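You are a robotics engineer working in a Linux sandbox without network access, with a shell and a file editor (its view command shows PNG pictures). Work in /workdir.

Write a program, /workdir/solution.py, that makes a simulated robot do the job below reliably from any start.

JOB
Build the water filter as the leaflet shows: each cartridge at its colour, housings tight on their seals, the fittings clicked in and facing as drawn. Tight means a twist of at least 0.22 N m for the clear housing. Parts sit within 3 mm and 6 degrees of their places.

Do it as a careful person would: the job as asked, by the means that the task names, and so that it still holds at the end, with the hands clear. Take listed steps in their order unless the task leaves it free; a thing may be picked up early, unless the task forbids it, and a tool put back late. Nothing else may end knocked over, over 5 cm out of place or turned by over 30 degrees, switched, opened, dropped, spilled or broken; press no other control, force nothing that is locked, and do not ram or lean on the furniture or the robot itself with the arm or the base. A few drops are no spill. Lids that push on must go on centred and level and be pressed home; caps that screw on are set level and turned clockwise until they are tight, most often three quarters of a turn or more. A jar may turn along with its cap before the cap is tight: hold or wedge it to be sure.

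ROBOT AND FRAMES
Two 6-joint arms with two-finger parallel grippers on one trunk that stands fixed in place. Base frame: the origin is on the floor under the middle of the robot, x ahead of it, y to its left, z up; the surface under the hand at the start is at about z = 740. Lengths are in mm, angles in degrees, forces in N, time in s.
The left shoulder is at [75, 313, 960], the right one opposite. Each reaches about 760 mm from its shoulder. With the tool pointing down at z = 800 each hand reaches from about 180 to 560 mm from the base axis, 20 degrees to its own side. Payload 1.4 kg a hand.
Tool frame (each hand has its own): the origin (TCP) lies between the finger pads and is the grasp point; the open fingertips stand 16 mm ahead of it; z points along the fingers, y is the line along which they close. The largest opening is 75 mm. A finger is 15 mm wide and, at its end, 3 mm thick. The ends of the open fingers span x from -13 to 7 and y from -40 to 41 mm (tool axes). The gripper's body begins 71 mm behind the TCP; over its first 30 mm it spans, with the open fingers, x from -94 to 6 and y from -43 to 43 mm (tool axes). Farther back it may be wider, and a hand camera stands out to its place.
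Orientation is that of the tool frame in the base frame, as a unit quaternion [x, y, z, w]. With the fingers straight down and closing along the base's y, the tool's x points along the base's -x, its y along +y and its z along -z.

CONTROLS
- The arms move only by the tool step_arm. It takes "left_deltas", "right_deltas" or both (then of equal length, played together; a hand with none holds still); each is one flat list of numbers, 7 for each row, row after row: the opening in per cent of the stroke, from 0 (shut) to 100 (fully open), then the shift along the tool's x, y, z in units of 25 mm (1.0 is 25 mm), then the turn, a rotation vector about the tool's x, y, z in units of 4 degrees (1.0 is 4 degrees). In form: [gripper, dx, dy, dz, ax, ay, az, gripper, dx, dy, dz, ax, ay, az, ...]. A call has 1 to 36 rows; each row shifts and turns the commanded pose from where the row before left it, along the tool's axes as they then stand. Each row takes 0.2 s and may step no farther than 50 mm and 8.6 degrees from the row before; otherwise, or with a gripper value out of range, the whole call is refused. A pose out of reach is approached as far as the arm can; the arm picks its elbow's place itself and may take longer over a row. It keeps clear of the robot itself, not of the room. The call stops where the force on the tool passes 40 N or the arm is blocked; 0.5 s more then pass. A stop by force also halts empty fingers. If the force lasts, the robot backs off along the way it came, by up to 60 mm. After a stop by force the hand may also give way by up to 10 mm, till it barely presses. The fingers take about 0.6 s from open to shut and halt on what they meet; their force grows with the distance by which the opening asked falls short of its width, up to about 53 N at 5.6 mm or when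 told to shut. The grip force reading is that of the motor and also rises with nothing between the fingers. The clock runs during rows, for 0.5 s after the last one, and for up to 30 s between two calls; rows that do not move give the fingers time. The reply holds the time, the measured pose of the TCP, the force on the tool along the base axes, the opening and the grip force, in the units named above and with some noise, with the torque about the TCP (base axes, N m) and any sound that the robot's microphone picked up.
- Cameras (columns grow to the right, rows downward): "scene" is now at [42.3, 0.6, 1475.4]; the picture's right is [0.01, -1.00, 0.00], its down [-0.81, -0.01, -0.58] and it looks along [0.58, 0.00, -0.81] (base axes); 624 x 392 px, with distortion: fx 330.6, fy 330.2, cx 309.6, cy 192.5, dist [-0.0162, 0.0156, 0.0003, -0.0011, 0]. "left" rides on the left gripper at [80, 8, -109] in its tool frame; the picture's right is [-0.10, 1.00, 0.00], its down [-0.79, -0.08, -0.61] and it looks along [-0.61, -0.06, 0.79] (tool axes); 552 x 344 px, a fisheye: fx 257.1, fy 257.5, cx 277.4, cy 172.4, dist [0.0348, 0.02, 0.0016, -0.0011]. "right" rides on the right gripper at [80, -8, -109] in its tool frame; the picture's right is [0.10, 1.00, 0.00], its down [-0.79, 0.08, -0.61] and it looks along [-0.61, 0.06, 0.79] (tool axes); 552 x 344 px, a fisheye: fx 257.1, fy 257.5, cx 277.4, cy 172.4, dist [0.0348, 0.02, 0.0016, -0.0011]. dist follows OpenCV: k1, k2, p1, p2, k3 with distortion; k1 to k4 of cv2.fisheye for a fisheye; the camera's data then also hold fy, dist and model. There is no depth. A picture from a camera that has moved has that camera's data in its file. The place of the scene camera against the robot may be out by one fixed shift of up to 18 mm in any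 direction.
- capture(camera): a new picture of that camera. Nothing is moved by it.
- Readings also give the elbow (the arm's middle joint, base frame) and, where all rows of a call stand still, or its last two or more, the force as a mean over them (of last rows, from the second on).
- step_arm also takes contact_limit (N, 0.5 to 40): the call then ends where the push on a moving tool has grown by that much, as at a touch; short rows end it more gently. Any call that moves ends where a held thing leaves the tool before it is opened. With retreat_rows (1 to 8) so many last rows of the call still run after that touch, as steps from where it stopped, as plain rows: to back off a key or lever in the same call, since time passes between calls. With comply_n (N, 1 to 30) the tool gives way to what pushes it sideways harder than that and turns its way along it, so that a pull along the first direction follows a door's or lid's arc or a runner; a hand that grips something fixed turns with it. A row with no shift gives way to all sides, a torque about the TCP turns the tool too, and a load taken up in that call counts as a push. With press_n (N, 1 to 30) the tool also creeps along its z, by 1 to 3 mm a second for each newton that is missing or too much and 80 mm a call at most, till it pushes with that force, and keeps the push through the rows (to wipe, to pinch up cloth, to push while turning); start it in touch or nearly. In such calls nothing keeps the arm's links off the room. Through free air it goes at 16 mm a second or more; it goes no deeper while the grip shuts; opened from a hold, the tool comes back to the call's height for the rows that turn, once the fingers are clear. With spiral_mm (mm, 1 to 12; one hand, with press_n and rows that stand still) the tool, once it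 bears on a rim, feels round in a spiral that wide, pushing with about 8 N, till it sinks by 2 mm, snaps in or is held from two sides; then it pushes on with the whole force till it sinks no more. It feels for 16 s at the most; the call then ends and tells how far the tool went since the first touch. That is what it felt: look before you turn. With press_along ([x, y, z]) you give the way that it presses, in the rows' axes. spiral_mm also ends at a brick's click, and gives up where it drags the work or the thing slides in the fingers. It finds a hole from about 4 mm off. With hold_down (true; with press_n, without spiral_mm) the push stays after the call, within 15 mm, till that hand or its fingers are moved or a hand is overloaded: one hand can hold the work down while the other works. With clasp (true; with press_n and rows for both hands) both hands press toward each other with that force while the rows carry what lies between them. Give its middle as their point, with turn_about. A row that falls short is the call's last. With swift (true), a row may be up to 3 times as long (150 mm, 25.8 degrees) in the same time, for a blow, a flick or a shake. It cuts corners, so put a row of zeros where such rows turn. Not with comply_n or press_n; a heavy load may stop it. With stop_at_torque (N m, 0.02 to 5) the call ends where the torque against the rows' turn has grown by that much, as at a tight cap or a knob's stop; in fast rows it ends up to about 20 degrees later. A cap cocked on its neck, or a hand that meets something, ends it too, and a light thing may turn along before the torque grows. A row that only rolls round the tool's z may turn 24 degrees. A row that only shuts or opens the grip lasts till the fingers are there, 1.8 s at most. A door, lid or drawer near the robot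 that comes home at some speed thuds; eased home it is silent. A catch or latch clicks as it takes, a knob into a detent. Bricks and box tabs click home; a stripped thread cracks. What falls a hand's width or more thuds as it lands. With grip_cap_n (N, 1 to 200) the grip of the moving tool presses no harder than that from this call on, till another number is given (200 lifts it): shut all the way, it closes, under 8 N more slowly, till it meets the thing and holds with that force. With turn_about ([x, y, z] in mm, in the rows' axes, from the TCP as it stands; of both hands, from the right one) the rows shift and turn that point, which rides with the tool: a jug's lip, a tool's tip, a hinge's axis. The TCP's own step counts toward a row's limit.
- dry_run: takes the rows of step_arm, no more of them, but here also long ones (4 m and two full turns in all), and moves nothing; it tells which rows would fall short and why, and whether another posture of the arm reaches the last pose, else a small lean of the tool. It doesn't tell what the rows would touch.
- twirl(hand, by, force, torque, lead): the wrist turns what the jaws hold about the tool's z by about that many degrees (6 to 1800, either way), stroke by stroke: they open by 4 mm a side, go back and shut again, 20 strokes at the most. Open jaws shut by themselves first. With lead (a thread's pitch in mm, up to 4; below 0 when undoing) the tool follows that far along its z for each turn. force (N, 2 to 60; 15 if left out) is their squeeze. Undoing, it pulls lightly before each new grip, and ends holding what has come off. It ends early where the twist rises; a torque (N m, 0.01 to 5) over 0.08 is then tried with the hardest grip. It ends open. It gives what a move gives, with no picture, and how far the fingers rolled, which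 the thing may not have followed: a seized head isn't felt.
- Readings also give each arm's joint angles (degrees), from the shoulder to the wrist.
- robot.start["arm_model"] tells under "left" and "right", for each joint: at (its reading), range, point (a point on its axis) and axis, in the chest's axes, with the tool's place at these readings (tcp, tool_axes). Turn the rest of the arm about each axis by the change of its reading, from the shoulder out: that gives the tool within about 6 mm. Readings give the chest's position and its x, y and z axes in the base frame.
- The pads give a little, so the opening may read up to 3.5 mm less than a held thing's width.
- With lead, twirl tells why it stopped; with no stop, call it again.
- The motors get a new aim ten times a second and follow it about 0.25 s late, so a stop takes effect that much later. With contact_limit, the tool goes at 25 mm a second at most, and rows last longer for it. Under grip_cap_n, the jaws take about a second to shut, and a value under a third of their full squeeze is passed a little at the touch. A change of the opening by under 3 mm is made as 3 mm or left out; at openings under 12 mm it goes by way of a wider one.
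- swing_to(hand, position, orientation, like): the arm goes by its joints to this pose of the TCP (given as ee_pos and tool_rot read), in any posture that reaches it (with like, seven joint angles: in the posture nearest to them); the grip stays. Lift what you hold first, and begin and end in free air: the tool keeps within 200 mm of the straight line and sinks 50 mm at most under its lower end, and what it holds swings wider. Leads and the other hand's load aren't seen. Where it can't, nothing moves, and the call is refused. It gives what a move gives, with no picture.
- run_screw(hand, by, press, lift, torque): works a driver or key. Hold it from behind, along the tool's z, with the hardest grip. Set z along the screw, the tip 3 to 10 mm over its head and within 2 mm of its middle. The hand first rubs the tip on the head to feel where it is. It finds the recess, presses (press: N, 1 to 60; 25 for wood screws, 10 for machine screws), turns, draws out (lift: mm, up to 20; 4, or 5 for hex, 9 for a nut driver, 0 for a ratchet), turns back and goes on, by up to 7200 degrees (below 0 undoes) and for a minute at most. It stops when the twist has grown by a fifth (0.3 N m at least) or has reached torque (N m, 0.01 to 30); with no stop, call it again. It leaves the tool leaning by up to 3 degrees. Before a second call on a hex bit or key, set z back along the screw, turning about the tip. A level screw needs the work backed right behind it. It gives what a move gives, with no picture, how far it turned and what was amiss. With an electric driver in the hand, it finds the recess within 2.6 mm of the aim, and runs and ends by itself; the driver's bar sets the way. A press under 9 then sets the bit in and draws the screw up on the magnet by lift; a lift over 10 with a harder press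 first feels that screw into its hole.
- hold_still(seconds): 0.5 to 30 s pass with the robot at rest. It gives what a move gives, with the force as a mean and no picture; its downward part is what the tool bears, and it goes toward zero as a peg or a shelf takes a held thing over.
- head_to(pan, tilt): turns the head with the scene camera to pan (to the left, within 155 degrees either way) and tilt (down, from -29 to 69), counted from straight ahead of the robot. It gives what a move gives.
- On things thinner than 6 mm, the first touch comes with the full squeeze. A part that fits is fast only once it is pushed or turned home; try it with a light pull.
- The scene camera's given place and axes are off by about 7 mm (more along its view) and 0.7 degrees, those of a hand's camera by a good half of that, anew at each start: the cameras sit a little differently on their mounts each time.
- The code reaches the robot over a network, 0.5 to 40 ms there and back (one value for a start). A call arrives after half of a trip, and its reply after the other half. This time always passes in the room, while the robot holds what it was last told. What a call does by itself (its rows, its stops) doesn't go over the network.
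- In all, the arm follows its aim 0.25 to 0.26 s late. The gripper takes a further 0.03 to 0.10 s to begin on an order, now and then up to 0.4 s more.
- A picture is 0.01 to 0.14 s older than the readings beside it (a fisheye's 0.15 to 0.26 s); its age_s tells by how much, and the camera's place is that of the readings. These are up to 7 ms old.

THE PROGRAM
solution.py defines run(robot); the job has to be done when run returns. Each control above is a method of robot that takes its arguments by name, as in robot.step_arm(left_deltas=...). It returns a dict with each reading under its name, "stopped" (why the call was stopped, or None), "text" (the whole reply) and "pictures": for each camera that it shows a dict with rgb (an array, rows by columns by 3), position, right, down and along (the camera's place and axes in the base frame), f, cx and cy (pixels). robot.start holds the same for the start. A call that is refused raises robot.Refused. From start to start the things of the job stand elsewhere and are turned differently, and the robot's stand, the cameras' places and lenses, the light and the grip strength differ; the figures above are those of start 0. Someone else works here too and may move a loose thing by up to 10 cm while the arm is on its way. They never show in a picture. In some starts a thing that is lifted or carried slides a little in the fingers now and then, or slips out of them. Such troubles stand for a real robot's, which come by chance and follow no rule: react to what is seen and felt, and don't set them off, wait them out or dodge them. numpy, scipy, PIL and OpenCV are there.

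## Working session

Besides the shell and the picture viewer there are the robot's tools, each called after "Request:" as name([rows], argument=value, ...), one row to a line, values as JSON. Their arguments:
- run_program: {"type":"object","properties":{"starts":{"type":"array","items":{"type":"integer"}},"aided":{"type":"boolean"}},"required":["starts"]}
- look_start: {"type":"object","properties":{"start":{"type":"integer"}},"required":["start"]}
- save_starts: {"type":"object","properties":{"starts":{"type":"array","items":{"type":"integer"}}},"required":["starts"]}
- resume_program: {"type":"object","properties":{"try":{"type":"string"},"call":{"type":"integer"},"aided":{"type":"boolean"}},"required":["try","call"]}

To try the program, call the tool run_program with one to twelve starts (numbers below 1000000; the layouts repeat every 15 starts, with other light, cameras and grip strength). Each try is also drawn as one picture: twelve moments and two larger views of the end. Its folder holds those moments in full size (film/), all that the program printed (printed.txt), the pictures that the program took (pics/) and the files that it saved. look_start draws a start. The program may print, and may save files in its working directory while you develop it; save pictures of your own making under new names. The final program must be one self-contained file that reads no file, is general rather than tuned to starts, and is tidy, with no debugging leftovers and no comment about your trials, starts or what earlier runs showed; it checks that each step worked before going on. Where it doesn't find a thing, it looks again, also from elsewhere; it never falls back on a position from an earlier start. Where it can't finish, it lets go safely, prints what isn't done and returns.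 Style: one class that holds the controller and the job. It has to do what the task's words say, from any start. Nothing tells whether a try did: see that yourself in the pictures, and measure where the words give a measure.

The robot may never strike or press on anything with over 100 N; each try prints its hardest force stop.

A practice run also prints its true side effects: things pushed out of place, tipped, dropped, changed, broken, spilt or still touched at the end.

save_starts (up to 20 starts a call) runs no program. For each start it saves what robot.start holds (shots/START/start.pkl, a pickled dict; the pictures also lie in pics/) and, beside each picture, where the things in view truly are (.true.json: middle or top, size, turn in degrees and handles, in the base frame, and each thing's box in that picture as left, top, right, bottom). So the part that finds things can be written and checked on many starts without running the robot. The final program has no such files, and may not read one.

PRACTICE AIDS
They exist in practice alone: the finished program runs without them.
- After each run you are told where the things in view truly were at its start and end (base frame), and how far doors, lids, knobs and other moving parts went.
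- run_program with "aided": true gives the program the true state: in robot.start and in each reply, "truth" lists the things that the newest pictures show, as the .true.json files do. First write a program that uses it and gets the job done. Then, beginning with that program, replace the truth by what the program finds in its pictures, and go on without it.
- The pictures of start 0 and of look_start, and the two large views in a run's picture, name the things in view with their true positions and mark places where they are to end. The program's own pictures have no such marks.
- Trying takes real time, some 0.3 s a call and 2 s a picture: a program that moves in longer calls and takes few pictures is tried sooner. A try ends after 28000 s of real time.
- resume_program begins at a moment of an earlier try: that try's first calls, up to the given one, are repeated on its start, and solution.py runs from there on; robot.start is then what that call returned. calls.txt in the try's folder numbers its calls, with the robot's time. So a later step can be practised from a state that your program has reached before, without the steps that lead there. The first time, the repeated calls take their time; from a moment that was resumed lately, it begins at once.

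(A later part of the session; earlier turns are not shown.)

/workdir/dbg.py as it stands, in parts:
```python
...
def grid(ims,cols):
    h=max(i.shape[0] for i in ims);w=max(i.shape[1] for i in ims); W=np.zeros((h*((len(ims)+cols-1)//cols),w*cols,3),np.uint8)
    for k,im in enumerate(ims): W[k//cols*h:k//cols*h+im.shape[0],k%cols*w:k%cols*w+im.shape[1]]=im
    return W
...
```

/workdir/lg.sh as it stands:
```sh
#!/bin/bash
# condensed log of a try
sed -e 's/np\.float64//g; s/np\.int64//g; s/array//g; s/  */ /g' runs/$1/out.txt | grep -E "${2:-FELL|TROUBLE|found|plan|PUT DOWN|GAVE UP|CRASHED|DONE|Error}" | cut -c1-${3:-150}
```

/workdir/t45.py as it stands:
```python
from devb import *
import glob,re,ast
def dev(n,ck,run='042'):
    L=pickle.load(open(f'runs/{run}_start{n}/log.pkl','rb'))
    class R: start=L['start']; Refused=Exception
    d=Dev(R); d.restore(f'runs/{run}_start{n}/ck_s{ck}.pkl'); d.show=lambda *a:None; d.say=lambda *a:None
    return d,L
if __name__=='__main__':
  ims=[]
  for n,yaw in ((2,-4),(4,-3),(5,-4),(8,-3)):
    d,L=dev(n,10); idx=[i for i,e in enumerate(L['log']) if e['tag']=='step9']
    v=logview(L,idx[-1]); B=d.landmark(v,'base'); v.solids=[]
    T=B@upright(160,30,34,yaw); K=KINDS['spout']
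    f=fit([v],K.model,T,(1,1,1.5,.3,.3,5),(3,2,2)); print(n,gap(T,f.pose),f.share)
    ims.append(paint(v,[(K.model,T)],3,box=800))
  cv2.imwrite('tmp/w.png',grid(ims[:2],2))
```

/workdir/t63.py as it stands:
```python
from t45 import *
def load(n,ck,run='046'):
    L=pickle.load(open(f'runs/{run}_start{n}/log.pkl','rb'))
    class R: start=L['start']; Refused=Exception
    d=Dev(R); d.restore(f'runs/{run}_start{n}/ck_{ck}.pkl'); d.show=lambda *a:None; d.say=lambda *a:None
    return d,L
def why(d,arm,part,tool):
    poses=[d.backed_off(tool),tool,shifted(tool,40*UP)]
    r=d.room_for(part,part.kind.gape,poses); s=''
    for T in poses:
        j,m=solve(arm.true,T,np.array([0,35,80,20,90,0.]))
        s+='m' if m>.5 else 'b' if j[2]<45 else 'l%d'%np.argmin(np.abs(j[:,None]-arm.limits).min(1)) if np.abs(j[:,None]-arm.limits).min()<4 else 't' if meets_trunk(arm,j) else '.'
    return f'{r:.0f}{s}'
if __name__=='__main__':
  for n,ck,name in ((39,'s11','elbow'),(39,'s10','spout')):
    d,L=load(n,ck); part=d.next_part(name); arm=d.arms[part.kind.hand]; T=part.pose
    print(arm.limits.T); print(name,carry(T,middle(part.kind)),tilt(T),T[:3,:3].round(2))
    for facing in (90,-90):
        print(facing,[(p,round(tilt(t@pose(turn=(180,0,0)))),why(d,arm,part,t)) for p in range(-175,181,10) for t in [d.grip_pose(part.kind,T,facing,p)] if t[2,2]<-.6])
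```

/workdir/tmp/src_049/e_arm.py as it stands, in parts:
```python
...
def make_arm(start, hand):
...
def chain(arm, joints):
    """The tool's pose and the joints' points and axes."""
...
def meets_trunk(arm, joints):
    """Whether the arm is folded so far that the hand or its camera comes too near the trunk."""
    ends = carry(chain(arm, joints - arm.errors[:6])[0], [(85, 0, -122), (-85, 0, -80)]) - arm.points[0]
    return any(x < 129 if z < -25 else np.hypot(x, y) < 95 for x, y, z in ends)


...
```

Request:
run_program(starts=[62,53,63,64,65,66,67,68], aided=true)

```text
start 62: the program ran to its end; ended at 266 s after 222 calls; force stops 0; side effects: none; picture: runs/049_start62/film.png
truly, at the start (base frame, mm): filter base middle [511.0, 18.0, 770.0], turned -106.0 degrees; red seal middle [373.0, 439.0, 762.0], turned -90.0 degrees; sediment cartridge middle [557.0, 355.0, 802.0], turned -90.0 degrees; red seal middle [373.0, 355.0, 762.0], turned -90.0 degrees; carbon cartridge middle [557.0, 271.0, 802.0], turned -90.0 degrees; red seal middle [373.0, 271.0, 762.0], turned -90.0 degrees; mineral cartridge middle [557.0, 439.0, 802.0], turned -90.0 degrees; clear housing middle [510.0, -244.0, 819.0], turned -90.0 degrees; clear housing middle [510.0, -328.0, 819.0], turned -90.0 degrees; clear housing middle [511.0, -412.0, 819.0], turned -90.0 degrees; inlet elbow middle [465.0, 413.0, 776.0], turned -90.0 degrees; pressure gauge middle [465.0, 305.0, 787.0], turned -90.0 degrees; swan-neck spout middle [390.0, -298.0, 827.0], turned -90.0 degrees; tap wheel middle [391.0, -399.0, 764.0], turned -90.0 degrees; cartridge board middle [465.0, 355.0, 754.0], turned -90.0 degrees; housing board middle [450.0, -329.0, 754.0],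 turned -90.0 degrees
truly, at the end (base frame, mm): filter base middle [511.0, 18.0, 770.0], turned -106.0 degrees; red seal middle [373.0, 439.0, 762.0], turned -90.0 degrees; sediment cartridge middle [557.0, 355.0, 802.0], turned -90.0 degrees; red seal middle [373.0, 355.0, 762.0], turned -90.0 degrees; carbon cartridge middle [557.0, 271.0, 802.0], turned -90.0 degrees; red seal middle [373.0, 271.0, 762.0], turned -90.0 degrees; mineral cartridge middle [557.0, 439.0, 802.0], turned -90.0 degrees; clear housing middle [510.0, -244.0, 819.0], turned -90.0 degrees; clear housing middle [510.0, -328.0, 819.0], turned -90.0 degrees; clear housing middle [511.0, -412.0, 819.0], turned -90.0 degrees; inlet elbow middle [465.0, 413.0, 776.0], turned -90.0 degrees; pressure gauge middle [465.0, 305.0, 787.0], turned -90.0 degrees; swan-neck spout middle [494.0, -170.0, 848.0], turned -96.0 degrees; tap wheel middle [391.0, -399.0, 764.0], turned -90.0 degrees; housing board middle [450.0, -329.0, 754.0], turned -90.0 degrees; cartridge board middle [465.0, 355.0, 754.0], turned -90.0 degrees

start 53: the program ran to its end; ended at 503 s after 442 calls; force stops 0; side effects: none; picture: runs/049_start53/film.png
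truly, at the start (base frame, mm): filter base middle [477.0, 24.0, 770.0], turned -94.0 degrees; red seal middle [373.0, 439.0, 762.0], turned -90.0 degrees; sediment cartridge middle [557.0, 355.0, 802.0], turned -90.0 degrees; red seal middle [373.0, 355.0, 762.0], turned -90.0 degrees; carbon cartridge middle [557.0, 271.0, 802.0], turned -90.0 degrees; red seal middle [373.0, 271.0, 762.0], turned -90.0 degrees; mineral cartridge middle [557.0, 439.0, 802.0], turned -90.0 degrees; clear housing middle [507.0, -241.0, 819.0], turned -94.0 degrees; clear housing middle [502.0, -325.0, 819.0], turned -94.0 degrees; clear housing middle [496.0, -409.0, 819.0], turned -94.0 degrees; inlet elbow middle [465.0, 413.0, 776.0], turned -90.0 degrees; pressure gauge middle [465.0, 305.0, 787.0], turned -90.0 degrees; swan-neck spout middle [384.0, -286.0, 827.0], turned -94.0 degrees; tap wheel middle [377.0, -387.0, 764.0], turned -94.0 degrees; housing board middle [442.0, -321.0, 754.0], turned -94.0 degrees; cartridge board middle [465.0, 355.0, 754.0], turned -90.0 degrees
truly, at the end (base frame, mm): filter base middle [477.0, 24.0, 770.0], turned -94.0 degrees; red seal middle [373.0, 439.0, 762.0], turned -90.0 degrees; sediment cartridge middle [557.0, 355.0, 802.0], turned -90.0 degrees; red seal middle [373.0, 355.0, 762.0], turned -90.0 degrees; carbon cartridge middle [557.0, 271.0, 802.0], turned -90.0 degrees; red seal middle [373.0, 271.0, 762.0], turned -90.0 degrees; mineral cartridge middle [557.0, 439.0, 802.0], turned -90.0 degrees; clear housing middle [507.0, -241.0, 819.0], turned -94.0 degrees; clear housing middle [502.0, -325.0, 819.0], turned -94.0 degrees; clear housing middle [496.0, -409.0, 819.0], turned -94.0 degrees; inlet elbow middle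 [518.0, 190.0, 796.0], turned -91.0 degrees; pressure gauge middle [459.0, 186.0, 807.0], turned -85.0 degrees; swan-neck spout middle [494.0, -164.0, 848.0], turned -95.0 degrees; tap wheel middle [377.0, -387.0, 764.0], turned -94.0 degrees; cartridge board middle [465.0, 355.0, 754.0], turned -90.0 degrees; housing board middle [442.0, -321.0, 754.0], turned -94.0 degrees

start 63: the program ran to its end; ended at 763 s after 544 calls; force stops 0; side effects: none; picture: runs/049_start63/film.png
truly, at the start (base frame, mm): filter base middle [476.0, 0.0, 770.0], turned -95.0 degrees; red seal middle [352.0, 439.0, 762.0], turned -93.0 degrees; sediment cartridge middle [532.0, 346.0, 802.0], turned -93.0 degrees; red seal middle [348.0, 355.0, 762.0], turned -93.0 degrees; carbon cartridge middle [528.0, 262.0, 802.0], turned -93.0 degrees; red seal middle [344.0, 271.0, 762.0], turned -93.0 degrees; mineral cartridge middle [536.0, 430.0, 802.0], turned -93.0 degrees; clear housing middle [514.0, -261.0, 819.0], turned -94.0 degrees; clear housing middle [509.0, -344.0, 819.0], turned -94.0 degrees; clear housing middle [504.0, -428.0, 819.0], turned -94.0 degrees; inlet elbow middle [443.0, 409.0, 776.0], turned -93.0 degrees; pressure gauge middle [438.0, 300.0, 787.0], turned -93.0 degrees; swan-neck spout middle [391.0, -306.0, 827.0], turned -94.0 degrees; tap wheel middle [385.0, -407.0, 764.0], turned -94.0 degrees; cartridge board middle [440.0, 350.0, 754.0], turned -93.0 degrees; housing board middle [449.0, -341.0, 754.0], turned -94.0 degrees
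truly, at the end (base frame, mm): filter base middle [476.0, 0.0, 770.0], turned -95.0 degrees; red seal middle [483.0, 85.0, 779.0], turned -151.0 degrees; sediment cartridge middle [554.0, 339.0, 802.0], turned -96.0 degrees; red seal middle [353.0, 310.0, 754.0], turned -96.0 degrees; carbon cartridge middle [547.0, 256.0, 802.0], turned -96.0 degrees; red seal middle [381.0, 247.0, 757.0], turned -92.0 degrees; clear housing middle [514.0, -261.0, 819.0], turned -94.0 degrees; clear housing middle [509.0, -344.0, 819.0], turned -94.0 degrees; clear housing middle [504.0, -428.0, 819.0], turned -94.0 degrees; pressure gauge middle [459.0, 299.0, 787.0], turned -95.0 degrees; swan-neck spout middle [391.0, -306.0, 827.0], turned -94.0 degrees; tap wheel middle [385.0, -407.0, 764.0], turned -94.0 degrees; cartridge board middle [464.0, 348.0, 754.0], turned -95.0 degrees; filter leaflet middle [772.0, 105.0, 873.0], turned -102.0 degrees; housing board middle [449.0, -341.0, 754.0], turned -94.0 degrees

start 64: the program ran to its end; ended at 760 s after 494 calls; force stops 0; side effects: wf seal0 is still touched; picture: runs/049_start64/film.png
truly, at the start (base frame, mm): filter base middle [534.0, 9.0, 770.0], turned -96.0 degrees; red seal middle [377.0, 437.0, 762.0], turned -94.0 degrees; sediment cartridge middle [555.0, 342.0, 802.0], turned -94.0 degrees; red seal middle [371.0, 354.0, 762.0], turned -94.0 degrees; carbon cartridge middle [549.0, 258.0, 802.0], turned -94.0 degrees; red seal middle [366.0, 270.0, 762.0], turned -94.0 degrees; mineral cartridge middle [560.0, 425.0, 802.0], turned -94.0 degrees; clear housing middle [529.0, -271.0, 819.0], turned -88.0 degrees; clear housing middle [532.0, -355.0, 819.0], turned -88.0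 degrees; clear housing middle [535.0, -439.0, 819.0], turned -88.0 degrees; inlet elbow middle [467.0, 406.0, 776.0], turned -94.0 degrees; pressure gauge middle [460.0, 298.0, 787.0], turned -94.0 degrees; swan-neck spout middle [411.0, -328.0, 827.0], turned -88.0 degrees; tap wheel middle [415.0, -429.0, 764.0], turned -88.0 degrees; cartridge board middle [463.0, 348.0, 754.0], turned -94.0 degrees; housing board middle [472.0, -357.0, 754.0], turned -88.0 degrees
truly, at the end (base frame, mm): filter base middle [534.0, 9.0, 770.0], turned -96.0 degrees; red seal middle [541.0, 94.0, 793.0], turned 156.0 degrees; sediment cartridge middle [558.0, 343.0, 802.0], turned -94.0 degrees; red seal middle [534.0, 9.0, 774.0], turned -80.0 degrees; carbon cartridge middle [552.0, 259.0, 802.0], turned -93.0 degrees; red seal middle [520.0, -76.0, 783.0], turned -104.0 degrees; clear housing middle [529.0, -271.0, 819.0], turned -88.0 degrees; clear housing middle [532.0, -355.0, 819.0], turned -88.0 degrees; clear housing middle [535.0, -439.0, 819.0], turned -88.0 degrees; pressure gauge middle [463.0, 299.0, 787.0], turned -94.0 degrees; swan-neck spout middle [411.0, -328.0, 827.0], turned -88.0 degrees; tap wheel middle [415.0, -429.0, 764.0], turned -88.0 degrees; cartridge board middle [466.0, 349.0, 754.0], turned -94.0 degrees; filter leaflet middle [773.0, -49.0, 873.0], turned -92.0 degrees; housing board middle [472.0, -357.0, 754.0], turned -88.0 degrees

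start 65: the program ran to its end; ended at 762 s after 469 calls; force stops 0; side effects: none; picture: runs/049_start65/film.png
truly, at the start (base frame, mm): filter base middle [526.0, 1.0, 770.0], turned -88.0 degrees; red seal middle [365.0, 425.0, 762.0], turned -93.0 degrees; sediment cartridge middle [544.0, 332.0, 802.0], turned -93.0 degrees; red seal middle [361.0, 341.0, 762.0], turned -93.0 degrees; carbon cartridge middle [541.0, 248.0, 802.0], turned -93.0 degrees; red seal middle [357.0, 257.0, 762.0], turned -93.0 degrees; mineral cartridge middle [548.0, 416.0, 802.0], turned -93.0 degrees; clear housing middle [530.0, -250.0, 819.0], turned -92.0 degrees; clear housing middle [527.0, -334.0, 819.0], turned -92.0 degrees; clear housing middle [524.0, -418.0, 819.0], turned -92.0 degrees; inlet elbow middle [455.0, 395.0, 776.0], turned -93.0 degrees; pressure gauge middle [450.0, 287.0, 787.0], turned -93.0 degrees; swan-neck spout middle [408.0, -298.0, 827.0], turned -92.0 degrees; tap wheel middle [405.0, -399.0, 764.0], turned -92.0 degrees; cartridge board middle [453.0, 337.0, 754.0], turned -93.0 degrees; housing board middle [467.0, -332.0, 754.0], turned -92.0 degrees
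truly, at the end (base frame, mm): filter base middle [526.0, 1.0, 770.0], turned -88.0 degrees; red seal middle [376.0, 409.0, 762.0], turned -86.0 degrees; sediment cartridge middle [564.0, 336.0, 802.0], turned -87.0 degrees; red seal middle [358.0, 231.0, 758.0], turned -85.0 degrees; carbon cartridge middle [568.0, 252.0, 802.0], turned -87.0 degrees; red seal middle [526.0, 1.0, 774.0], turned -66.0 degrees; mineral cartridge middle [559.0, 420.0, 802.0], turned -86.0 degrees; clear housing middle [530.0, -250.0, 819.0], turned -92.0 degrees; clear housing middle [527.0, -334.0, 819.0], turned -92.0 degrees; clear housing middle [524.0, -418.0, 819.0], turned -92.0 degrees; inlet elbow middle [469.0, 389.0, 776.0], turned -87.0 degrees; pressure gauge middle [476.0, 281.0, 787.0], turned -86.0 degrees; swan-neck spout middle [408.0, -298.0, 827.0], turned -92.0 degrees; tap wheel middle [405.0, -399.0, 764.0], turned -92.0 degrees; cartridge board middle [473.0, 331.0, 754.0], turned -86.0 degrees; housing board middle [467.0, -332.0, 754.0], turned -92.0 degrees

start 66: the program ran to its end; ended at 762 s after 497 calls; force stops 1, the hardest at 40 N; side effects: none; picture: runs/049_start66/film.png
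truly, at the start (base frame, mm): filter base middle [513.0, 3.0, 770.0], turned -88.0 degrees; red seal middle [336.0, 416.0, 762.0], turned -89.0 degrees; sediment cartridge middle [521.0, 334.0, 802.0], turned -89.0 degrees; red seal middle [337.0, 332.0, 762.0], turned -89.0 degrees; carbon cartridge middle [521.0, 250.0, 802.0], turned -89.0 degrees; red seal middle [337.0, 248.0, 762.0], turned -89.0 degrees; mineral cartridge middle [520.0, 418.0, 802.0], turned -89.0 degrees; clear housing middle [518.0, -253.0, 819.0], turned -92.0 degrees; clear housing middle [515.0, -337.0, 819.0], turned -92.0 degrees; clear housing middle [512.0, -421.0, 819.0], turned -92.0 degrees; inlet elbow middle [428.0, 391.0, 776.0], turned -89.0 degrees; pressure gauge middle [429.0, 283.0, 787.0], turned -89.0 degrees; swan-neck spout middle [396.0, -301.0, 827.0], turned -92.0 degrees; tap wheel middle [393.0, -402.0, 764.0], turned -92.0 degrees; cartridge board middle [429.0, 333.0, 754.0], turned -89.0 degrees; housing board middle [455.0, -335.0, 754.0], turned -92.0 degrees
truly, at the end (base frame, mm): filter base middle [513.0, 3.0, 770.0], turned -88.0 degrees; red seal middle [312.0, 326.0, 758.0], turned -89.0 degrees; sediment cartridge middle [524.0, 335.0, 802.0], turned -89.0 degrees; red seal middle [514.0, 3.0, 774.0], turned -67.0 degrees; carbon cartridge middle [525.0, 251.0, 802.0], turned -89.0 degrees; red seal middle [513.0, -79.0, 783.0], turned -111.0 degrees; mineral cartridge middle [522.0, 419.0, 802.0], turned -89.0 degrees; clear housing middle [518.0, -253.0, 819.0], turned -92.0 degrees; clear housing middle [515.0, -337.0, 819.0], turned -92.0 degrees; clear housing middle [512.0, -421.0, 819.0], turned -92.0 degrees; inlet elbow middle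 [430.0, 391.0, 776.0], turned -89.0 degrees; pressure gauge middle [434.0, 283.0, 787.0], turned -89.0 degrees; swan-neck spout middle [396.0, -301.0, 827.0], turned -92.0 degrees; tap wheel middle [393.0, -402.0, 764.0], turned -92.0 degrees; housing board middle [455.0, -335.0, 754.0], turned -92.0 degrees; cartridge board middle [432.0, 333.0, 754.0], turned -89.0 degrees

start 67: the program ran to its end; ended at 761 s after 501 calls; force stops 0; side effects: none; picture: runs/049_start67/film.png
truly, at the start (base frame, mm): filter base middle [513.0, 5.0, 770.0], turned -84.0 degrees; red seal middle [355.0, 423.0, 762.0], turned -87.0 degrees; sediment cartridge middle [543.0, 349.0, 802.0], turned -87.0 degrees; red seal middle [360.0, 339.0, 762.0], turned -87.0 degrees; carbon cartridge middle [548.0, 265.0, 802.0], turned -87.0 degrees; red seal middle [364.0, 256.0, 762.0], turned -87.0 degrees; mineral cartridge middle [539.0, 433.0, 802.0], turned -87.0 degrees; clear housing middle [535.0, -257.0, 819.0], turned -92.0 degrees; clear housing middle [532.0, -341.0, 819.0], turned -92.0 degrees; clear housing middle [529.0, -425.0, 819.0], turned -92.0 degrees; inlet elbow middle [448.0, 403.0, 776.0], turned -87.0 degrees; pressure gauge middle [454.0, 294.0, 787.0], turned -87.0 degrees; swan-neck spout middle [413.0, -306.0, 827.0], turned -92.0 degrees; tap wheel middle [409.0, -407.0, 764.0], turned -92.0 degrees; housing board middle [472.0, -339.0, 754.0], turned -92.0 degrees; cartridge board middle [451.0, 344.0, 754.0], turned -87.0 degrees
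truly, at the end (base frame, mm): filter base middle [513.0, 5.0, 770.0], turned -84.0 degrees; red seal middle [316.0, 274.0, 750.0], turned -93.0 degrees; sediment cartridge middle [555.0, 362.0, 802.0], turned -88.0 degrees; red seal middle [512.0, 5.0, 774.0], turned -75.0 degrees; carbon cartridge middle [558.0, 278.0, 802.0], turned -88.0 degrees; red seal middle [350.0, 192.0, 742.0], turned -88.0 degrees; mineral cartridge middle [551.0, 446.0, 802.0], turned -87.0 degrees; clear housing middle [535.0, -257.0, 819.0], turned -92.0 degrees; clear housing middle [532.0, -341.0, 819.0], turned -92.0 degrees; clear housing middle [529.0, -425.0, 819.0], turned -92.0 degrees; inlet elbow middle [461.0, 417.0, 776.0], turned -87.0 degrees; pressure gauge middle [466.0, 309.0, 787.0], turned -88.0 degrees; swan-neck spout middle [413.0, -306.0, 827.0], turned -92.0 degrees; tap wheel middle [409.0, -407.0, 764.0], turned -92.0 degrees; housing board middle [472.0, -339.0, 754.0], turned -92.0 degrees; cartridge board middle [464.0, 359.0, 754.0], turned -88.0 degrees

start 68: the program ran to its end; ended at 761 s after 485 calls; force stops 0; side effects: none; picture: runs/049_start68/film.png
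truly, at the start (base frame, mm): filter base middle [477.0, 24.0, 770.0], turned -94.0 degrees; red seal middle [373.0, 439.0, 762.0], turned -90.0 degrees; sediment cartridge middle [557.0, 355.0, 802.0], turned -90.0 degrees; red seal middle [373.0, 355.0, 762.0], turned -90.0 degrees; carbon cartridge middle [557.0, 271.0, 802.0], turned -90.0 degrees; red seal middle [373.0, 271.0, 762.0], turned -90.0 degrees; mineral cartridge middle [557.0, 439.0, 802.0], turned -90.0 degrees; clear housing middle [507.0, -241.0, 819.0], turned -94.0 degrees; clear housing middle [502.0, -325.0, 819.0], turned -94.0 degrees; clear housing middle [496.0, -409.0, 819.0], turned -94.0 degrees; inlet elbow middle [465.0, 413.0, 776.0], turned -90.0 degrees; pressure gauge middle [465.0, 305.0, 787.0], turned -90.0 degrees; swan-neck spout middle [384.0, -286.0, 827.0], turned -94.0 degrees; tap wheel middle [377.0, -387.0, 764.0], turned -94.0 degrees; cartridge board middle [465.0, 355.0, 754.0], turned -90.0 degrees; housing board middle [442.0, -321.0, 754.0], turned -94.0 degrees
truly, at the end (base frame, mm): filter base middle [477.0, 24.0, 770.0], turned -94.0 degrees; red seal middle [333.0, 299.0, 754.0], turned -88.0 degrees; sediment cartridge middle [557.0, 353.0, 802.0], turned -88.0 degrees; red seal middle [469.0, 12.0, 784.0], turned -161.0 degrees; carbon cartridge middle [560.0, 269.0, 802.0], turned -88.0 degrees; red seal middle [472.0, -61.0, 774.0], turned -77.0 degrees; mineral cartridge middle [554.0, 437.0, 802.0], turned -88.0 degrees; clear housing middle [507.0, -241.0, 819.0], turned -94.0 degrees; clear housing middle [502.0, -325.0, 819.0], turned -94.0 degrees; clear housing middle [496.0, -409.0, 819.0], turned -94.0 degrees; inlet elbow middle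 [463.0, 408.0, 776.0], turned -88.0 degrees; pressure gauge middle [467.0, 300.0, 787.0], turned -88.0 degrees; swan-neck spout middle [384.0, -286.0, 827.0], turned -94.0 degrees; tap wheel middle [377.0, -387.0, 764.0], turned -94.0 degrees; housing board middle [442.0, -321.0, 754.0], turned -94.0 degrees; cartridge board middle [465.0, 350.0, 754.0], turned -88.0 degrees
```

```bash
cd /workdir; for n in 62 53; do echo "== $n"; ./lg.sh 049_start$n 'CROOKED|TROUBLE|GAVE UP|CRASHED|DONE|stands|locate|Error|Trouble|gripped' 130; done; for n in 63 64 65 66 67 68; do echo "== $n"; ./lg.sh 049_start$n 'FELL|TROUBLE|GAVE UP|CRASHED|DONE|plan|gripped|stroked' 120 | sed -n '3,$p'; done
```

```text
== 62
[117] locate spout 0.55 [-2.04 -1.03 0.34 -0.35 0.2 -0.49] 1.9
[121] locate spout 0.56 [ 0.05 -0.06 0.33 0.09 0.13 -0.79] 2.13
[127] gripped 0.46 [-0.04 -0.1 -1.08 0.1 0.03 -0.11] 63.9 52.3
[167] CROOKED [([185.4, 35.5, 108.0], 0, 10)]
[172] stands 0.61 113 [-0.2 -0.25 0.09 -0.04 -0.34 8.87]
[177] stands 0.6 115 [ 0.19 -0.6 0.12 -0.1 -0.44 9.84]
[177] TROUBLE the spout does not face as drawn
[199] locate spout 0.64 [-0.03 -2.62 -0.09 -0.16 0.1 -0.23] 0.44
[204] locate spout 0.61 [ 0.61 0.2 -1.82 -0.12 0.1 0.81] 0.26
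[210] gripped 0.38 [-0.41 0.98 0.9 0.09 -0.04 0.31] 63.9 52.5
[218] stands 0.61 114 [-0.65 -0.42 0.15 -0.09 -0.36 9.44]
[223] stands 0.63 115 [ 0.1 -0.88 0.23 -0.31 -0.38 9.62]
[223] TROUBLE the spout does not face as drawn
[243] locate spout 0.63 [-0.61 -1.33 0.15 -0.08 -0.09 0.39] 0.61
[248] locate spout 0.62 [ 0.75 0.41 -1.66 0.08 0.05 0.58] 0.39
[252] gripped 0.67 [-0.06 0.87 0.73 0.19 -0.14 -0.11] 63.9 51.7
[260] stands 0.56 114 [-0.17 0.01 -0.22 0.09 -0.43 9.62]
[266] stands 0.57 115 [-0.34 -0.6 0.1 0.06 -0.07 9. ]
[266] TROUBLE the spout does not face as drawn
[266] CRASHED Traceback (most recent call last):
fb.Trouble: the spout does not face as drawn
== 53
[115] locate spout 0.57 [-1.3 -0.88 -0.02 -0.18 0.1 -0.75] 1.98
[119] locate spout 0.64 [ 0. -0.01 0.18 0.15 -0. -0.22] 2.17
[123] gripped 0.56 [-0.48 0.32 -0.96 -0.15 0.28 0.06] 64.0 57.7
[159] CROOKED [([185.6, 27.0, 108.0], 0, -8)]
[163] stands 0.52 114 [ -0.37 -0.24 0.57 0.07 -0.36 -10.12]
[169] stands 0.61 115 [ 0.02 -0.67 0.31 -0.14 -0.36 -8.72]
[169] TROUBLE the spout does not face as drawn
[191] locate spout 0.54 [-0.02 -1. -0.14 -0.29 0.05 0.22] 0.48
[196] locate spout 0.5 [-0.35 -0.02 -0.36 0.06 0.19 0.11] 0.3
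[202] gripped 0.68 [-0.07 0.59 1.57 0.74 -0.03 0.1 ] 64.0 58.2
[209] stands 0.62 114 [-0.34 -0.95 -0.06 -0.41 -0.14 -2.21]
[209] DONE spout [([186.3, 31.1, 108.0], 0, -1)] snappopsnap
[218] locate elbow 0.66 [-2.16 -1.05 0. 0.03 0.05 -1.41] 0.27
[223] locate elbow 0.71 [ 0.08 -0.2 0.03 -0.19 -0.08 -0.36] 0.46
[229] gripped 0.69 [ 0.97 0.46 0.76 -0.09 -0.35 -0.05] 33.8 57.6
[297] CROOKED [([-168.3, 27.3, 56.0], 0, 11)]
[299] stands 0.76 81 [ 0.53 -0.22 -0.53 -0.4 -0.6 9.56]
[305] stands 0.56 84 [ 0.37 -0.03 -1.29 0.19 0.06 9.93]
[305] TROUBLE the elbow does not face as drawn
[325] locate elbow 0.59 [ 0.32 -0.24 -1.12 -0.01 -0.13 0.98] 0.12
[330] locate elbow 0.78 [-0.47 0.51 1.51 0.02 -0.32 -0. ] 0.34
[336] gripped 0.68 [ 0.56 0.07 0.59 0.62 -0.14 0.04] 33.8 57.9
[344] stands 0.75 82 [ 1.02 0.15 -0.9 0.76 -0.39 4.77]
[350] stands 0.62 85 [ 0.67 -0.43 -1.26 0.09 -0.1 2.59]
[350] DONE elbow [([-168.5, 29.3, 56.0], 0, 3)] snappopsnap
[353] locate gauge 0.72 [-2.21 -0.17 -0.43 0.01 0.19 -0.04] 0.1
[359] locate gauge 0.78 [-0.05 0.32 0.76 0.04 -0.14 0.11] 0.4
[366] gripped 0.04 [ 0.2 0.58 -0.36 -0.53 -0.15 -0.06] 38.7 57.8
[404] CROOKED [([-159.4, -29.2, 67.0], 0, 9)]
[406] stands 0.89 81 [ 0.96 0.36 -0.96 0.42 -0.49 7.61]
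[412] stands 0.72 82 [-0.1 -0.09 -0.97 -0.09 -0.12 8.71]
[412] TROUBLE the gauge does not face as drawn
[433] locate gauge 0.7 [-0.34 0.26 -0.43 -0.08 0.07 -0.05] 0.25
[438] locate gauge 0.9 [-0.01 0.42 0.96 0.17 -0.34 0.31] 0.64
[443] gripped 0.52 [ 1.32 -0.23 -0.38 0.18 -0.39 -0.01] 38.7 57.7
[450] stands 0.89 81 [ 0.82 0.34 -0.68 0.24 -0.65 8.93]
[456] stands 0.72 82 [-0.4 -0.11 -0.87 -0.14 0.03 9.05]
[456] TROUBLE the gauge does not face as drawn
[477] locate gauge 0.7 [-0.43 0.09 -0.69 -0.04 -0.05 -0.36] 0.23
[483] locate gauge 0.91 [-0.02 0.23 1.08 0.06 -0.38 0.12] 0.64
[489] gripped 0.61 [ 0.5 -0.19 -0.49 0.03 0.03 -0.1 ] 38.7 58.8
[497] stands 0.92 81 [ 0.93 -0.08 -0.77 -0.29 -0.66 8.91]
[502] stands 0.7 82 [-0.11 -0.2 -1.16 -0.16 -0.08 8.78]
[502] TROUBLE the gauge does not face as drawn
[502] CRASHED Traceback (most recent call last):
fb.Trouble: the gauge does not face as drawn
== 63
[156] FELL seal [([352, 439, 762], 0, -93.0), ([348, 355, 762], 0, -93.0), ([330, 231, 752], 23, -92.0)]
[198] plan seal lean 31.51 -43.01 False
[214] gripped 0.63 [ 2.03 -1.17 0.32 0.54 -0.76 -0.41] 0.0 0.1
[215] TROUBLE the hand has missed the seal
[275] plan seal lean 31.05 -43.01 False
[295] TROUBLE stopped in row 2 (left hand): the held thing left the tool; the commanded pose is now the measured one
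[318] plan seal lean 31.7 -43.01 False
[342] gripped 0.05 [-0.03 -0.64 -7.6 -0.91 -0.28 2. ] 47.7 9.0
[346] TROUBLE stopped in row 7 (left hand): the held thing left the tool; the commanded pose is now the measured one
[346] GAVE UP 0 stopped in row 7 (left hand): the held thing left the tool; the commanded pose is now the measured one
[367] plan seal lean 30.07 -43.01 False
[383] gripped 0.55 [-0.01 0.04 -1.26 0.17 0.03 0.16] 26.6 8.3
[405] FELL seal [([352, 442, 762], 0, -94.0), ([326, 311, 754], 0, -95.0), ([355, 250, 758], 15, -92.0)]
[414] TROUBLE the left arm does not follow
[436] TROUBLE the left arm does not follow
[458] TROUBLE the left arm does not follow
[458] GAVE UP 1 the left arm does not follow
[472] plan seal lean 30.12 -43.01 False
[487] gripped 0.34 [ 2.06 2.61 -0.02 0.62 -0.29 0.03] 27.1 7.4
[508] FELL seal [([339, 394, 754], 0, -96.0), ([326, 311, 754], 0, -95.0), ([355, 250, 758], 15, -92.0)]
[548] plan seal lean 29.87 -26.7 False
[567] TROUBLE the hand does not get to the seal
[588] plan seal lean 29.93 -26.7 False
[615] gripped 2.72 [14.71 -1.3 -3.85 -0.67 -3.89 -0.53] 4.0 24.3
[616] TROUBLE the hand has missed the seal
[673] plan seal lean 26.96 -26.7 False
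[691] gripped 0.59 [ 4.24 3.06 -4.82 0.78 -1.17 0.29] 27.5 5.2
[731] stroked [([-82.6, 3.8, 43.0], 20, -54)] [ 1.8 -2.6 2.2]
[743] stroked [([-83.6, 3.7, 43.0], 20, -55)] [0.5 0. 2.5]
[754] stroked [([-84.5, 1.6, 45.0], 7, -56)] [ 1.7 -0.9 -0.4]
[762] stroked [([-85.3, -0.4, 39.0], 12, -56)] [-0.9 1.8 5.8]
[762] GAVE UP time
== 64
[153] FELL seal [([377, 437, 762], 0, -94.0), ([371, 353, 762], 0, -94.0), ([352, 230, 753], 23, -93.0)]
[196] plan seal lean 33.18 -38.54 False
[213] gripped 0.33 [-0.66 0.61 0.33 0.72 -0.26 -0.14] 27.9 4.6
[226] TROUBLE stopped in row 7 (left hand): the held thing left the tool; the commanded pose is now the measured one
[290] plan seal lean 39.53 -38.54 False
[306] gripped 0.26 [ 0.51 -2.06 -4.74 -0.32 -0.55 -0.08] 54.5 8.8
[313] TROUBLE stopped in row 1 (left hand): the held thing left the tool; the commanded pose is now the measured one
[379] plan seal lean 58.84 -38.54 False
[396] gripped 0.49 [ 3.66 -0.83 -6.23 -0.7 -0.79 0.18] 54.5 8.5
[400] TROUBLE stopped in row 8 (left hand): the held thing left the tool; the commanded pose is now the measured one
[400] GAVE UP 0 stopped in row 8 (left hand): the held thing left the tool; the commanded pose is now the measured one
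[422] plan seal lean 40.06 -38.54 False
[441] gripped 0.69 [ 0.44 -0.11 0.01 -0.09 0.05 -0.26] 27.4 6.9
[462] FELL seal [([377, 437, 762], 0, -94.0), ([354, 305, 754], 0, -94.0), ([520, -76, 783], 20, -104.0)]
[503] plan seal lean 28.39 -31.12 False
[520] gripped 0.55 [ 3.66 -1.66 -5.19 -0.75 -0.93 -0.23] 26.6 9.5
[546] DONE seal [([0.0, 0.0, 34.0], 0, 16), ([86.0, -5.0, 43.0], 20, -8)] 
[554] plan seal lean 39.99 -38.54 False
[570] gripped 0.2 [ 0.46 -0.25 -0.41 -0.22 -0.07 -0.28] 27.2 7.5
[590] FELL seal [([364, 388, 754], 0, -96.0), ([534, 9, 774], 0, -80.0), ([520, -76, 783], 20, -104.0)]
[632] plan seal lean 19.74 -22.6 False
[657] gripped 0.71 [ 3.92 1.04 -5.21 0.71 -0.92 -0.04] 27.2 5.9
[666] TROUBLE stopped in row 10 (left hand): the held thing left the tool; the commanded pose is now the measured one
[725] plan seal lean 31.44 -22.6 False
[746] gripped 0.26 [ 1. -0.41 -5.49 0.09 -0.31 -0.16] 28.1 5.1
[760] GAVE UP time
== 65
[159] FELL seal [([365, 425, 762], 0, -93.0), ([361, 341, 762], 0, -93.0), ([341, 201, 749], 15, -89.0)]
[200] plan seal lean 31.26 -39.41 False
[220] gripped 0.36 [ 9.28 0.87 -3.85 0.28 -2.62 0.78] 27.8 5.6
[223] TROUBLE stopped in row 2 (left hand): the held thing left the tool; the commanded pose is now the measured one
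[283] plan seal lean 29.06 -39.41 False
[300] gripped 0.42 [ 4.97 -0.15 -5.39 0.35 -1.48 0.3 ] 0.4 0.1
[301] TROUBLE the hand has missed the seal
[363] plan seal lean 38.28 -39.41 False
[383] TROUBLE the hand does not get to the seal
[383] GAVE UP 0 the hand does not get to the seal
[404] plan seal lean 40.96 -39.41 False
[428] gripped 0.61 [ 3.2 -0.2 -5.81 0.73 -0.96 -0.25] 27.1 6.2
[451] FELL seal [([376, 413, 762], 0, -87.0), ([380, 330, 762], 0, -87.0), ([341, 152, 742], 0, -69.0)]
[493] TROUBLE the seal is not where it was
[548] plan seal lean 29.36 -32.76 False
[566] gripped 0.56 [ 2.53 -1.29 -5.69 -0.72 -0.94 -0.09] 28.3 4.5
[588] DONE seal [([0.0, 0.0, 34.0], 0, 22)] 
[594] plan seal lean 39.88 -39.41 False
[613] gripped 0.5 [ 0.57 0.13 -0.67 0.41 -0.18 0.01] 27.8 5.6
[636] FELL seal [([377, 413, 762], 0, -87.0), ([352, 236, 757], 15, -88.0), ([526, 1, 774], 0, -66.0)]
[679] plan seal lean 43.69 -24.81 False
[696] gripped 0.65 [ 1.57 -3.27 -5.84 -1.44 -1.26 -0.54] 55.2 9.3
[700] TROUBLE stopped in row 6 (left hand): the held thing left the tool; the commanded pose is now the measured one
[762] GAVE UP time
== 66
[155] FELL seal [([336, 416, 762], 0, -89.0), ([337, 332, 762], 0, -89.0), ([326, 208, 753], 23, -93.0)]
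[200] plan seal lean 29.34 -39.76 False
[219] gripped 0.28 [-0.87 0.23 -0.3 0.55 -0.06 0. ] 27.3 5.6
[232] TROUBLE stopped in row 7 (left hand): the held thing left the tool; the commanded pose is now the measured one
[296] plan seal lean 38.11 -39.76 False
[314] gripped 0.51 [ 0.71 -0.86 -5.43 -0.4 -0.18 -0.02] 55.1 9.4
[320] TROUBLE stopped in row 2 (left hand): the held thing left the tool; the commanded pose is now the measured one
[385] plan seal lean 37.01 -39.76 False
[402] gripped 0.46 [-0.51 -1.06 -5.03 -0.16 -0.33 -0.18] 55.1 9.4
[410] TROUBLE stopped in row 2 (left hand): the held thing left the tool; the commanded pose is now the measured one
[410] GAVE UP 0 stopped in row 2 (left hand): the held thing left the tool; the commanded pose is now the measured one
[432] plan seal lean 40.08 -39.76 False
[448] gripped 0.63 [ 2.52 0.05 1.65 0.26 -0.54 0.03] 27.3 7.4
[469] FELL seal [([336, 416, 762], 0, -89.0), ([325, 286, 754], 0, -89.0), ([513, -79, 783], 20, -111.0)]
[513] plan seal lean 29.34 -33.1 False
[531] gripped 0.53 [ 3.9 -1.33 -4.47 -0.54 -0.84 -0.13] 27.3 6.3
[534] TROUBLE stopped in row 8 (left hand): the held thing left the tool; the commanded pose is now the measured one
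[598] plan seal lean 26.7 -33.1 False
[613] TROUBLE stopped in row 1 (left hand): the force on the tool passed its limit at 40 N (the readings are from after 
[638] plan seal lean 26.92 -33.1 False
[655] gripped 0.2 [ 3.07 -0.65 -4.42 -0.4 -0.84 0.09] 26.7 6.8
[680] DONE seal [([0.0, 1.0, 34.0], 0, 21), ([82.0, -2.9, 43.0], 20, -23)] 
[687] plan seal lean 40.13 -39.76 False
[704] gripped 0.23 [ 0.32 0.07 0.54 0.25 -0.27 0.07] 27.5 6.3
[726] FELL seal [([312, 326, 758], 12, -89.0), ([514, 3, 774], 0, -67.0), ([513, -79, 783], 20, -111.0)]
[735] TROUBLE the left arm does not follow
[758] TROUBLE the left arm does not follow
[761] GAVE UP time
== 67
[154] FELL seal [([355, 423, 762], 0, -87.0), ([360, 339, 762], 0, -87.0), ([348, 191, 742], 0, -87.0)]
[197] plan seal lean 38.68 -40.49 False
[220] gripped 0.38 [ 5.1 2.04 -8.33 0.41 -1.62 0.42] 0.0 0.1
[221] TROUBLE the hand has missed the seal
[280] plan seal lean 38.57 -40.49 False
[302] gripped 0.51 [ -1. -0.09 -12.55 -0.06 0.01 -0.11] 0.0 41.7
[302] TROUBLE the hand has missed the seal
[360] plan seal lean 37.7 -40.49 False
[379] gripped 0.36 [ 1.62 0.17 -9.85 0.13 -0.64 0.09] 0.0 41.6
[380] TROUBLE the hand has missed the seal
[380] GAVE UP 0 the hand has missed the seal
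[400] plan seal lean 39.95 -40.49 False
[418] gripped 0.59 [-0.65 -0.68 -0.78 -0.04 -0.04 -0.16] 27.4 6.2
[439] FELL seal [([362, 429, 762], 0, -87.0), ([356, 296, 754], 0, -86.0), ([350, 192, 742], 0, -88.0)]
[481] plan seal lean 30.44 -34.13 False
[504] gripped 0.54 [ 5.48 5.12 -5.97 1.61 -1.64 0.9 ] 0.9 0.1
[505] TROUBLE the hand has missed the seal
[566] plan seal lean 28.09 -34.13 False
[585] TROUBLE the hand does not get to the seal
[607] plan seal lean 28.55 -34.13 False
[628] gripped 0.1 [ 4.98 -1.24 -4.57 -0.75 -1.2 0.14] 28.1 4.6
[664] stroked [([3.4, 3.7, 48.0], 0, 16), ([-203.0, -142.6, 2.0], 0, -4)] [ 1.2 -2.1 1.1]
[674] stroked [([1.0, -0.1, 40.0], 13, 9), ([-203.0, -142.6, 2.0], 0, -4)] [ 0.1 -0.4 2.9]
[686] stroked [([-0.1, -1.0, 34.0], 0, 9), ([-203.0, -142.6, 2.0], 0, -4)] [-1.6 1.4 3.4]
[690] DONE seal [([-0.1, -1.0, 34.0], 0, 9), ([-203.0, -142.6, 2.0], 0, -4)] 
[697] plan seal lean 39.87 -40.49 False
[713] gripped 0.38 [ 2.65 0.31 0.44 0.19 -0.71 -0.2 ] 27.6 6.4
[737] FELL seal [([316, 274, 750], 16, -93.0), ([512, 5, 774], 0, -75.0), ([350, 192, 742], 0, -88.0)]
[746] TROUBLE the left arm does not follow
[760] GAVE UP time
== 68
[158] FELL seal [([373, 439, 762], 0, -90.0), ([373, 355, 762], 0, -90.0), ([355, 207, 742], 0, -89.0)]
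[198] plan seal lean 29.47 -42.0 False
[220] gripped 0.5 [ 6.1 1.98 -5.91 0.59 -1.74 0.2 ] 0.0 0.0
[220] TROUBLE the hand has missed the seal
[279] plan seal lean 31.6 -42.0 False
[297] gripped 0.56 [ 6.69 1.61 -6.21 0.77 -2.09 0.62] 0.0 14.2
[298] TROUBLE the hand has missed the seal
[360] plan seal lean 28.93 -42.0 False
[386] gripped 2.77 [ 6.94 -4.25 -5.59 -1.75 -1.51 -0.48] 28.6 4.6
[412] DONE seal [([85.1, 0.9, 34.0], 0, 17)] 
[419] plan seal lean 30.09 -42.0 False
[435] gripped 0.31 [ 0.46 0.67 -1.11 0.21 -0.07 0.06] 28.1 4.9
[456] FELL seal [([370, 430, 762], 0, -88.0), ([372, 335, 761], 15, -89.0), ([472, -61, 774], 0, -77.0)]
[497] plan seal lean 35.2 -34.32 False
[516] gripped 0.45 [ 4.28 0.05 -8.1 -0.07 -1.28 0.15] 27.8 4.4
[528] TROUBLE stopped in row 6 (left hand): the held thing left the tool; the commanded pose is now the measured one
[591] plan seal lean 36.11 -34.32 False
[606] gripped 0.26 [ 1.09 1.38 -7.46 -0.1 -0.16 0.11] 55.4 9.6
[611] TROUBLE stopped in row 8 (left hand): the held thing left the tool; the commanded pose is now the measured one
[674] plan seal lean 42.98 -34.32 False
[698] gripped 0.2 [ 2.29 -5.24 -4.46 -1.08 -0.95 -0.25] 34.8 8.7
[702] TROUBLE the seal is not in the hand
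[702] GAVE UP 1 the seal is not in the hand
[724] plan seal lean 30.15 -42.0 False
[742] gripped 0.42 [ 1.47 -0.39 0.1 -0.47 -0.74 -0.27] 27.3 6.9
[761] GAVE UP time
```

```bash
cd /workdir; cat > t68.py <<'E'
from t63 import *
for run,n in (('049',63),('049',66),('049',67),('047',46)):
    L=pickle.load(open(f'runs/{run}_start{n}/log.pkl','rb')); arm=make_arm(L['start'],'left')
    for m in L['moves']:
        if len(m['aims']) and np.abs(m['aims'][-1]-m['j1']).max()>16:
            print(n,m['tag'],'from',m['j0'].round(),'aim',m['aims'][-1].round(),'got',m['j1'].round(),chain(arm,m['aims'][-1])[0][:3,3].round(),chain(arm,m['j1'])[0][:3,3].round(),len(m['aims']),[int(meets_trunk(arm,a)) for a in m['aims']])
            break
print(arm.limits.T)
ims=[]
for n in (67,68):
    f=sorted(glob.glob(f'runs/049_start{n}/v*_locate.png'))[2:4]; ims+=[cv2.imread(x)[250:688,250:900] for x in f]
cv2.imwrite('tmp/w.png',grid(ims,2))
E
python t68.py
```

```text
63 step1 from [-2. 26. 79. 76. 89. -4.] aim [-43. -51. 138.  84.  71. -63.] got [-26. -45. 137.  75.  77. -43.] [125. 339. 953.] [156. 339. 953.] 12 [0, 0, 0, 0, 0, 0, 1, 1, 1, 1, 0, 0]
66 step2 from [-5. 25. 81. 76. 91.  1.] aim [-52. -51. 138.  86.  74. -60.] got [-29. -44. 137.  76.  81. -35.] [106. 343. 953.] [146. 347. 954.] 12 [0, 0, 0, 0, 0, 0, 1, 1, 1, 1, 1, 1]
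67 step2 from [ 4. 26. 80. 76. 89. -3.] aim [-31. -50. 139.  84.  71. -62.] got [-16. -44. 137.  75.  76. -44.] [131. 322. 951.] [161. 319. 952.] 11 [0, 0, 0, 0, 0, 0, 1, 1, 1, 0, 0]
46 step1 from [-23.  -2. 113.  69.  94.   1.] aim [-68. -38. 136.  82.  95. -54.] got [-28. -32. 134.  78.  94. -15.] [ 45. 396. 957.] [130. 364. 955.] 17 [0, 0, 0, 0, 0, 0, 0, 0, 0, 0, 1, 1, 1, 1, 1, 1, 0]
[[-148.  -88.    2.  -88.    2. -118.]
 [ 173.  118.  175.   88.  178.  118.]]
```

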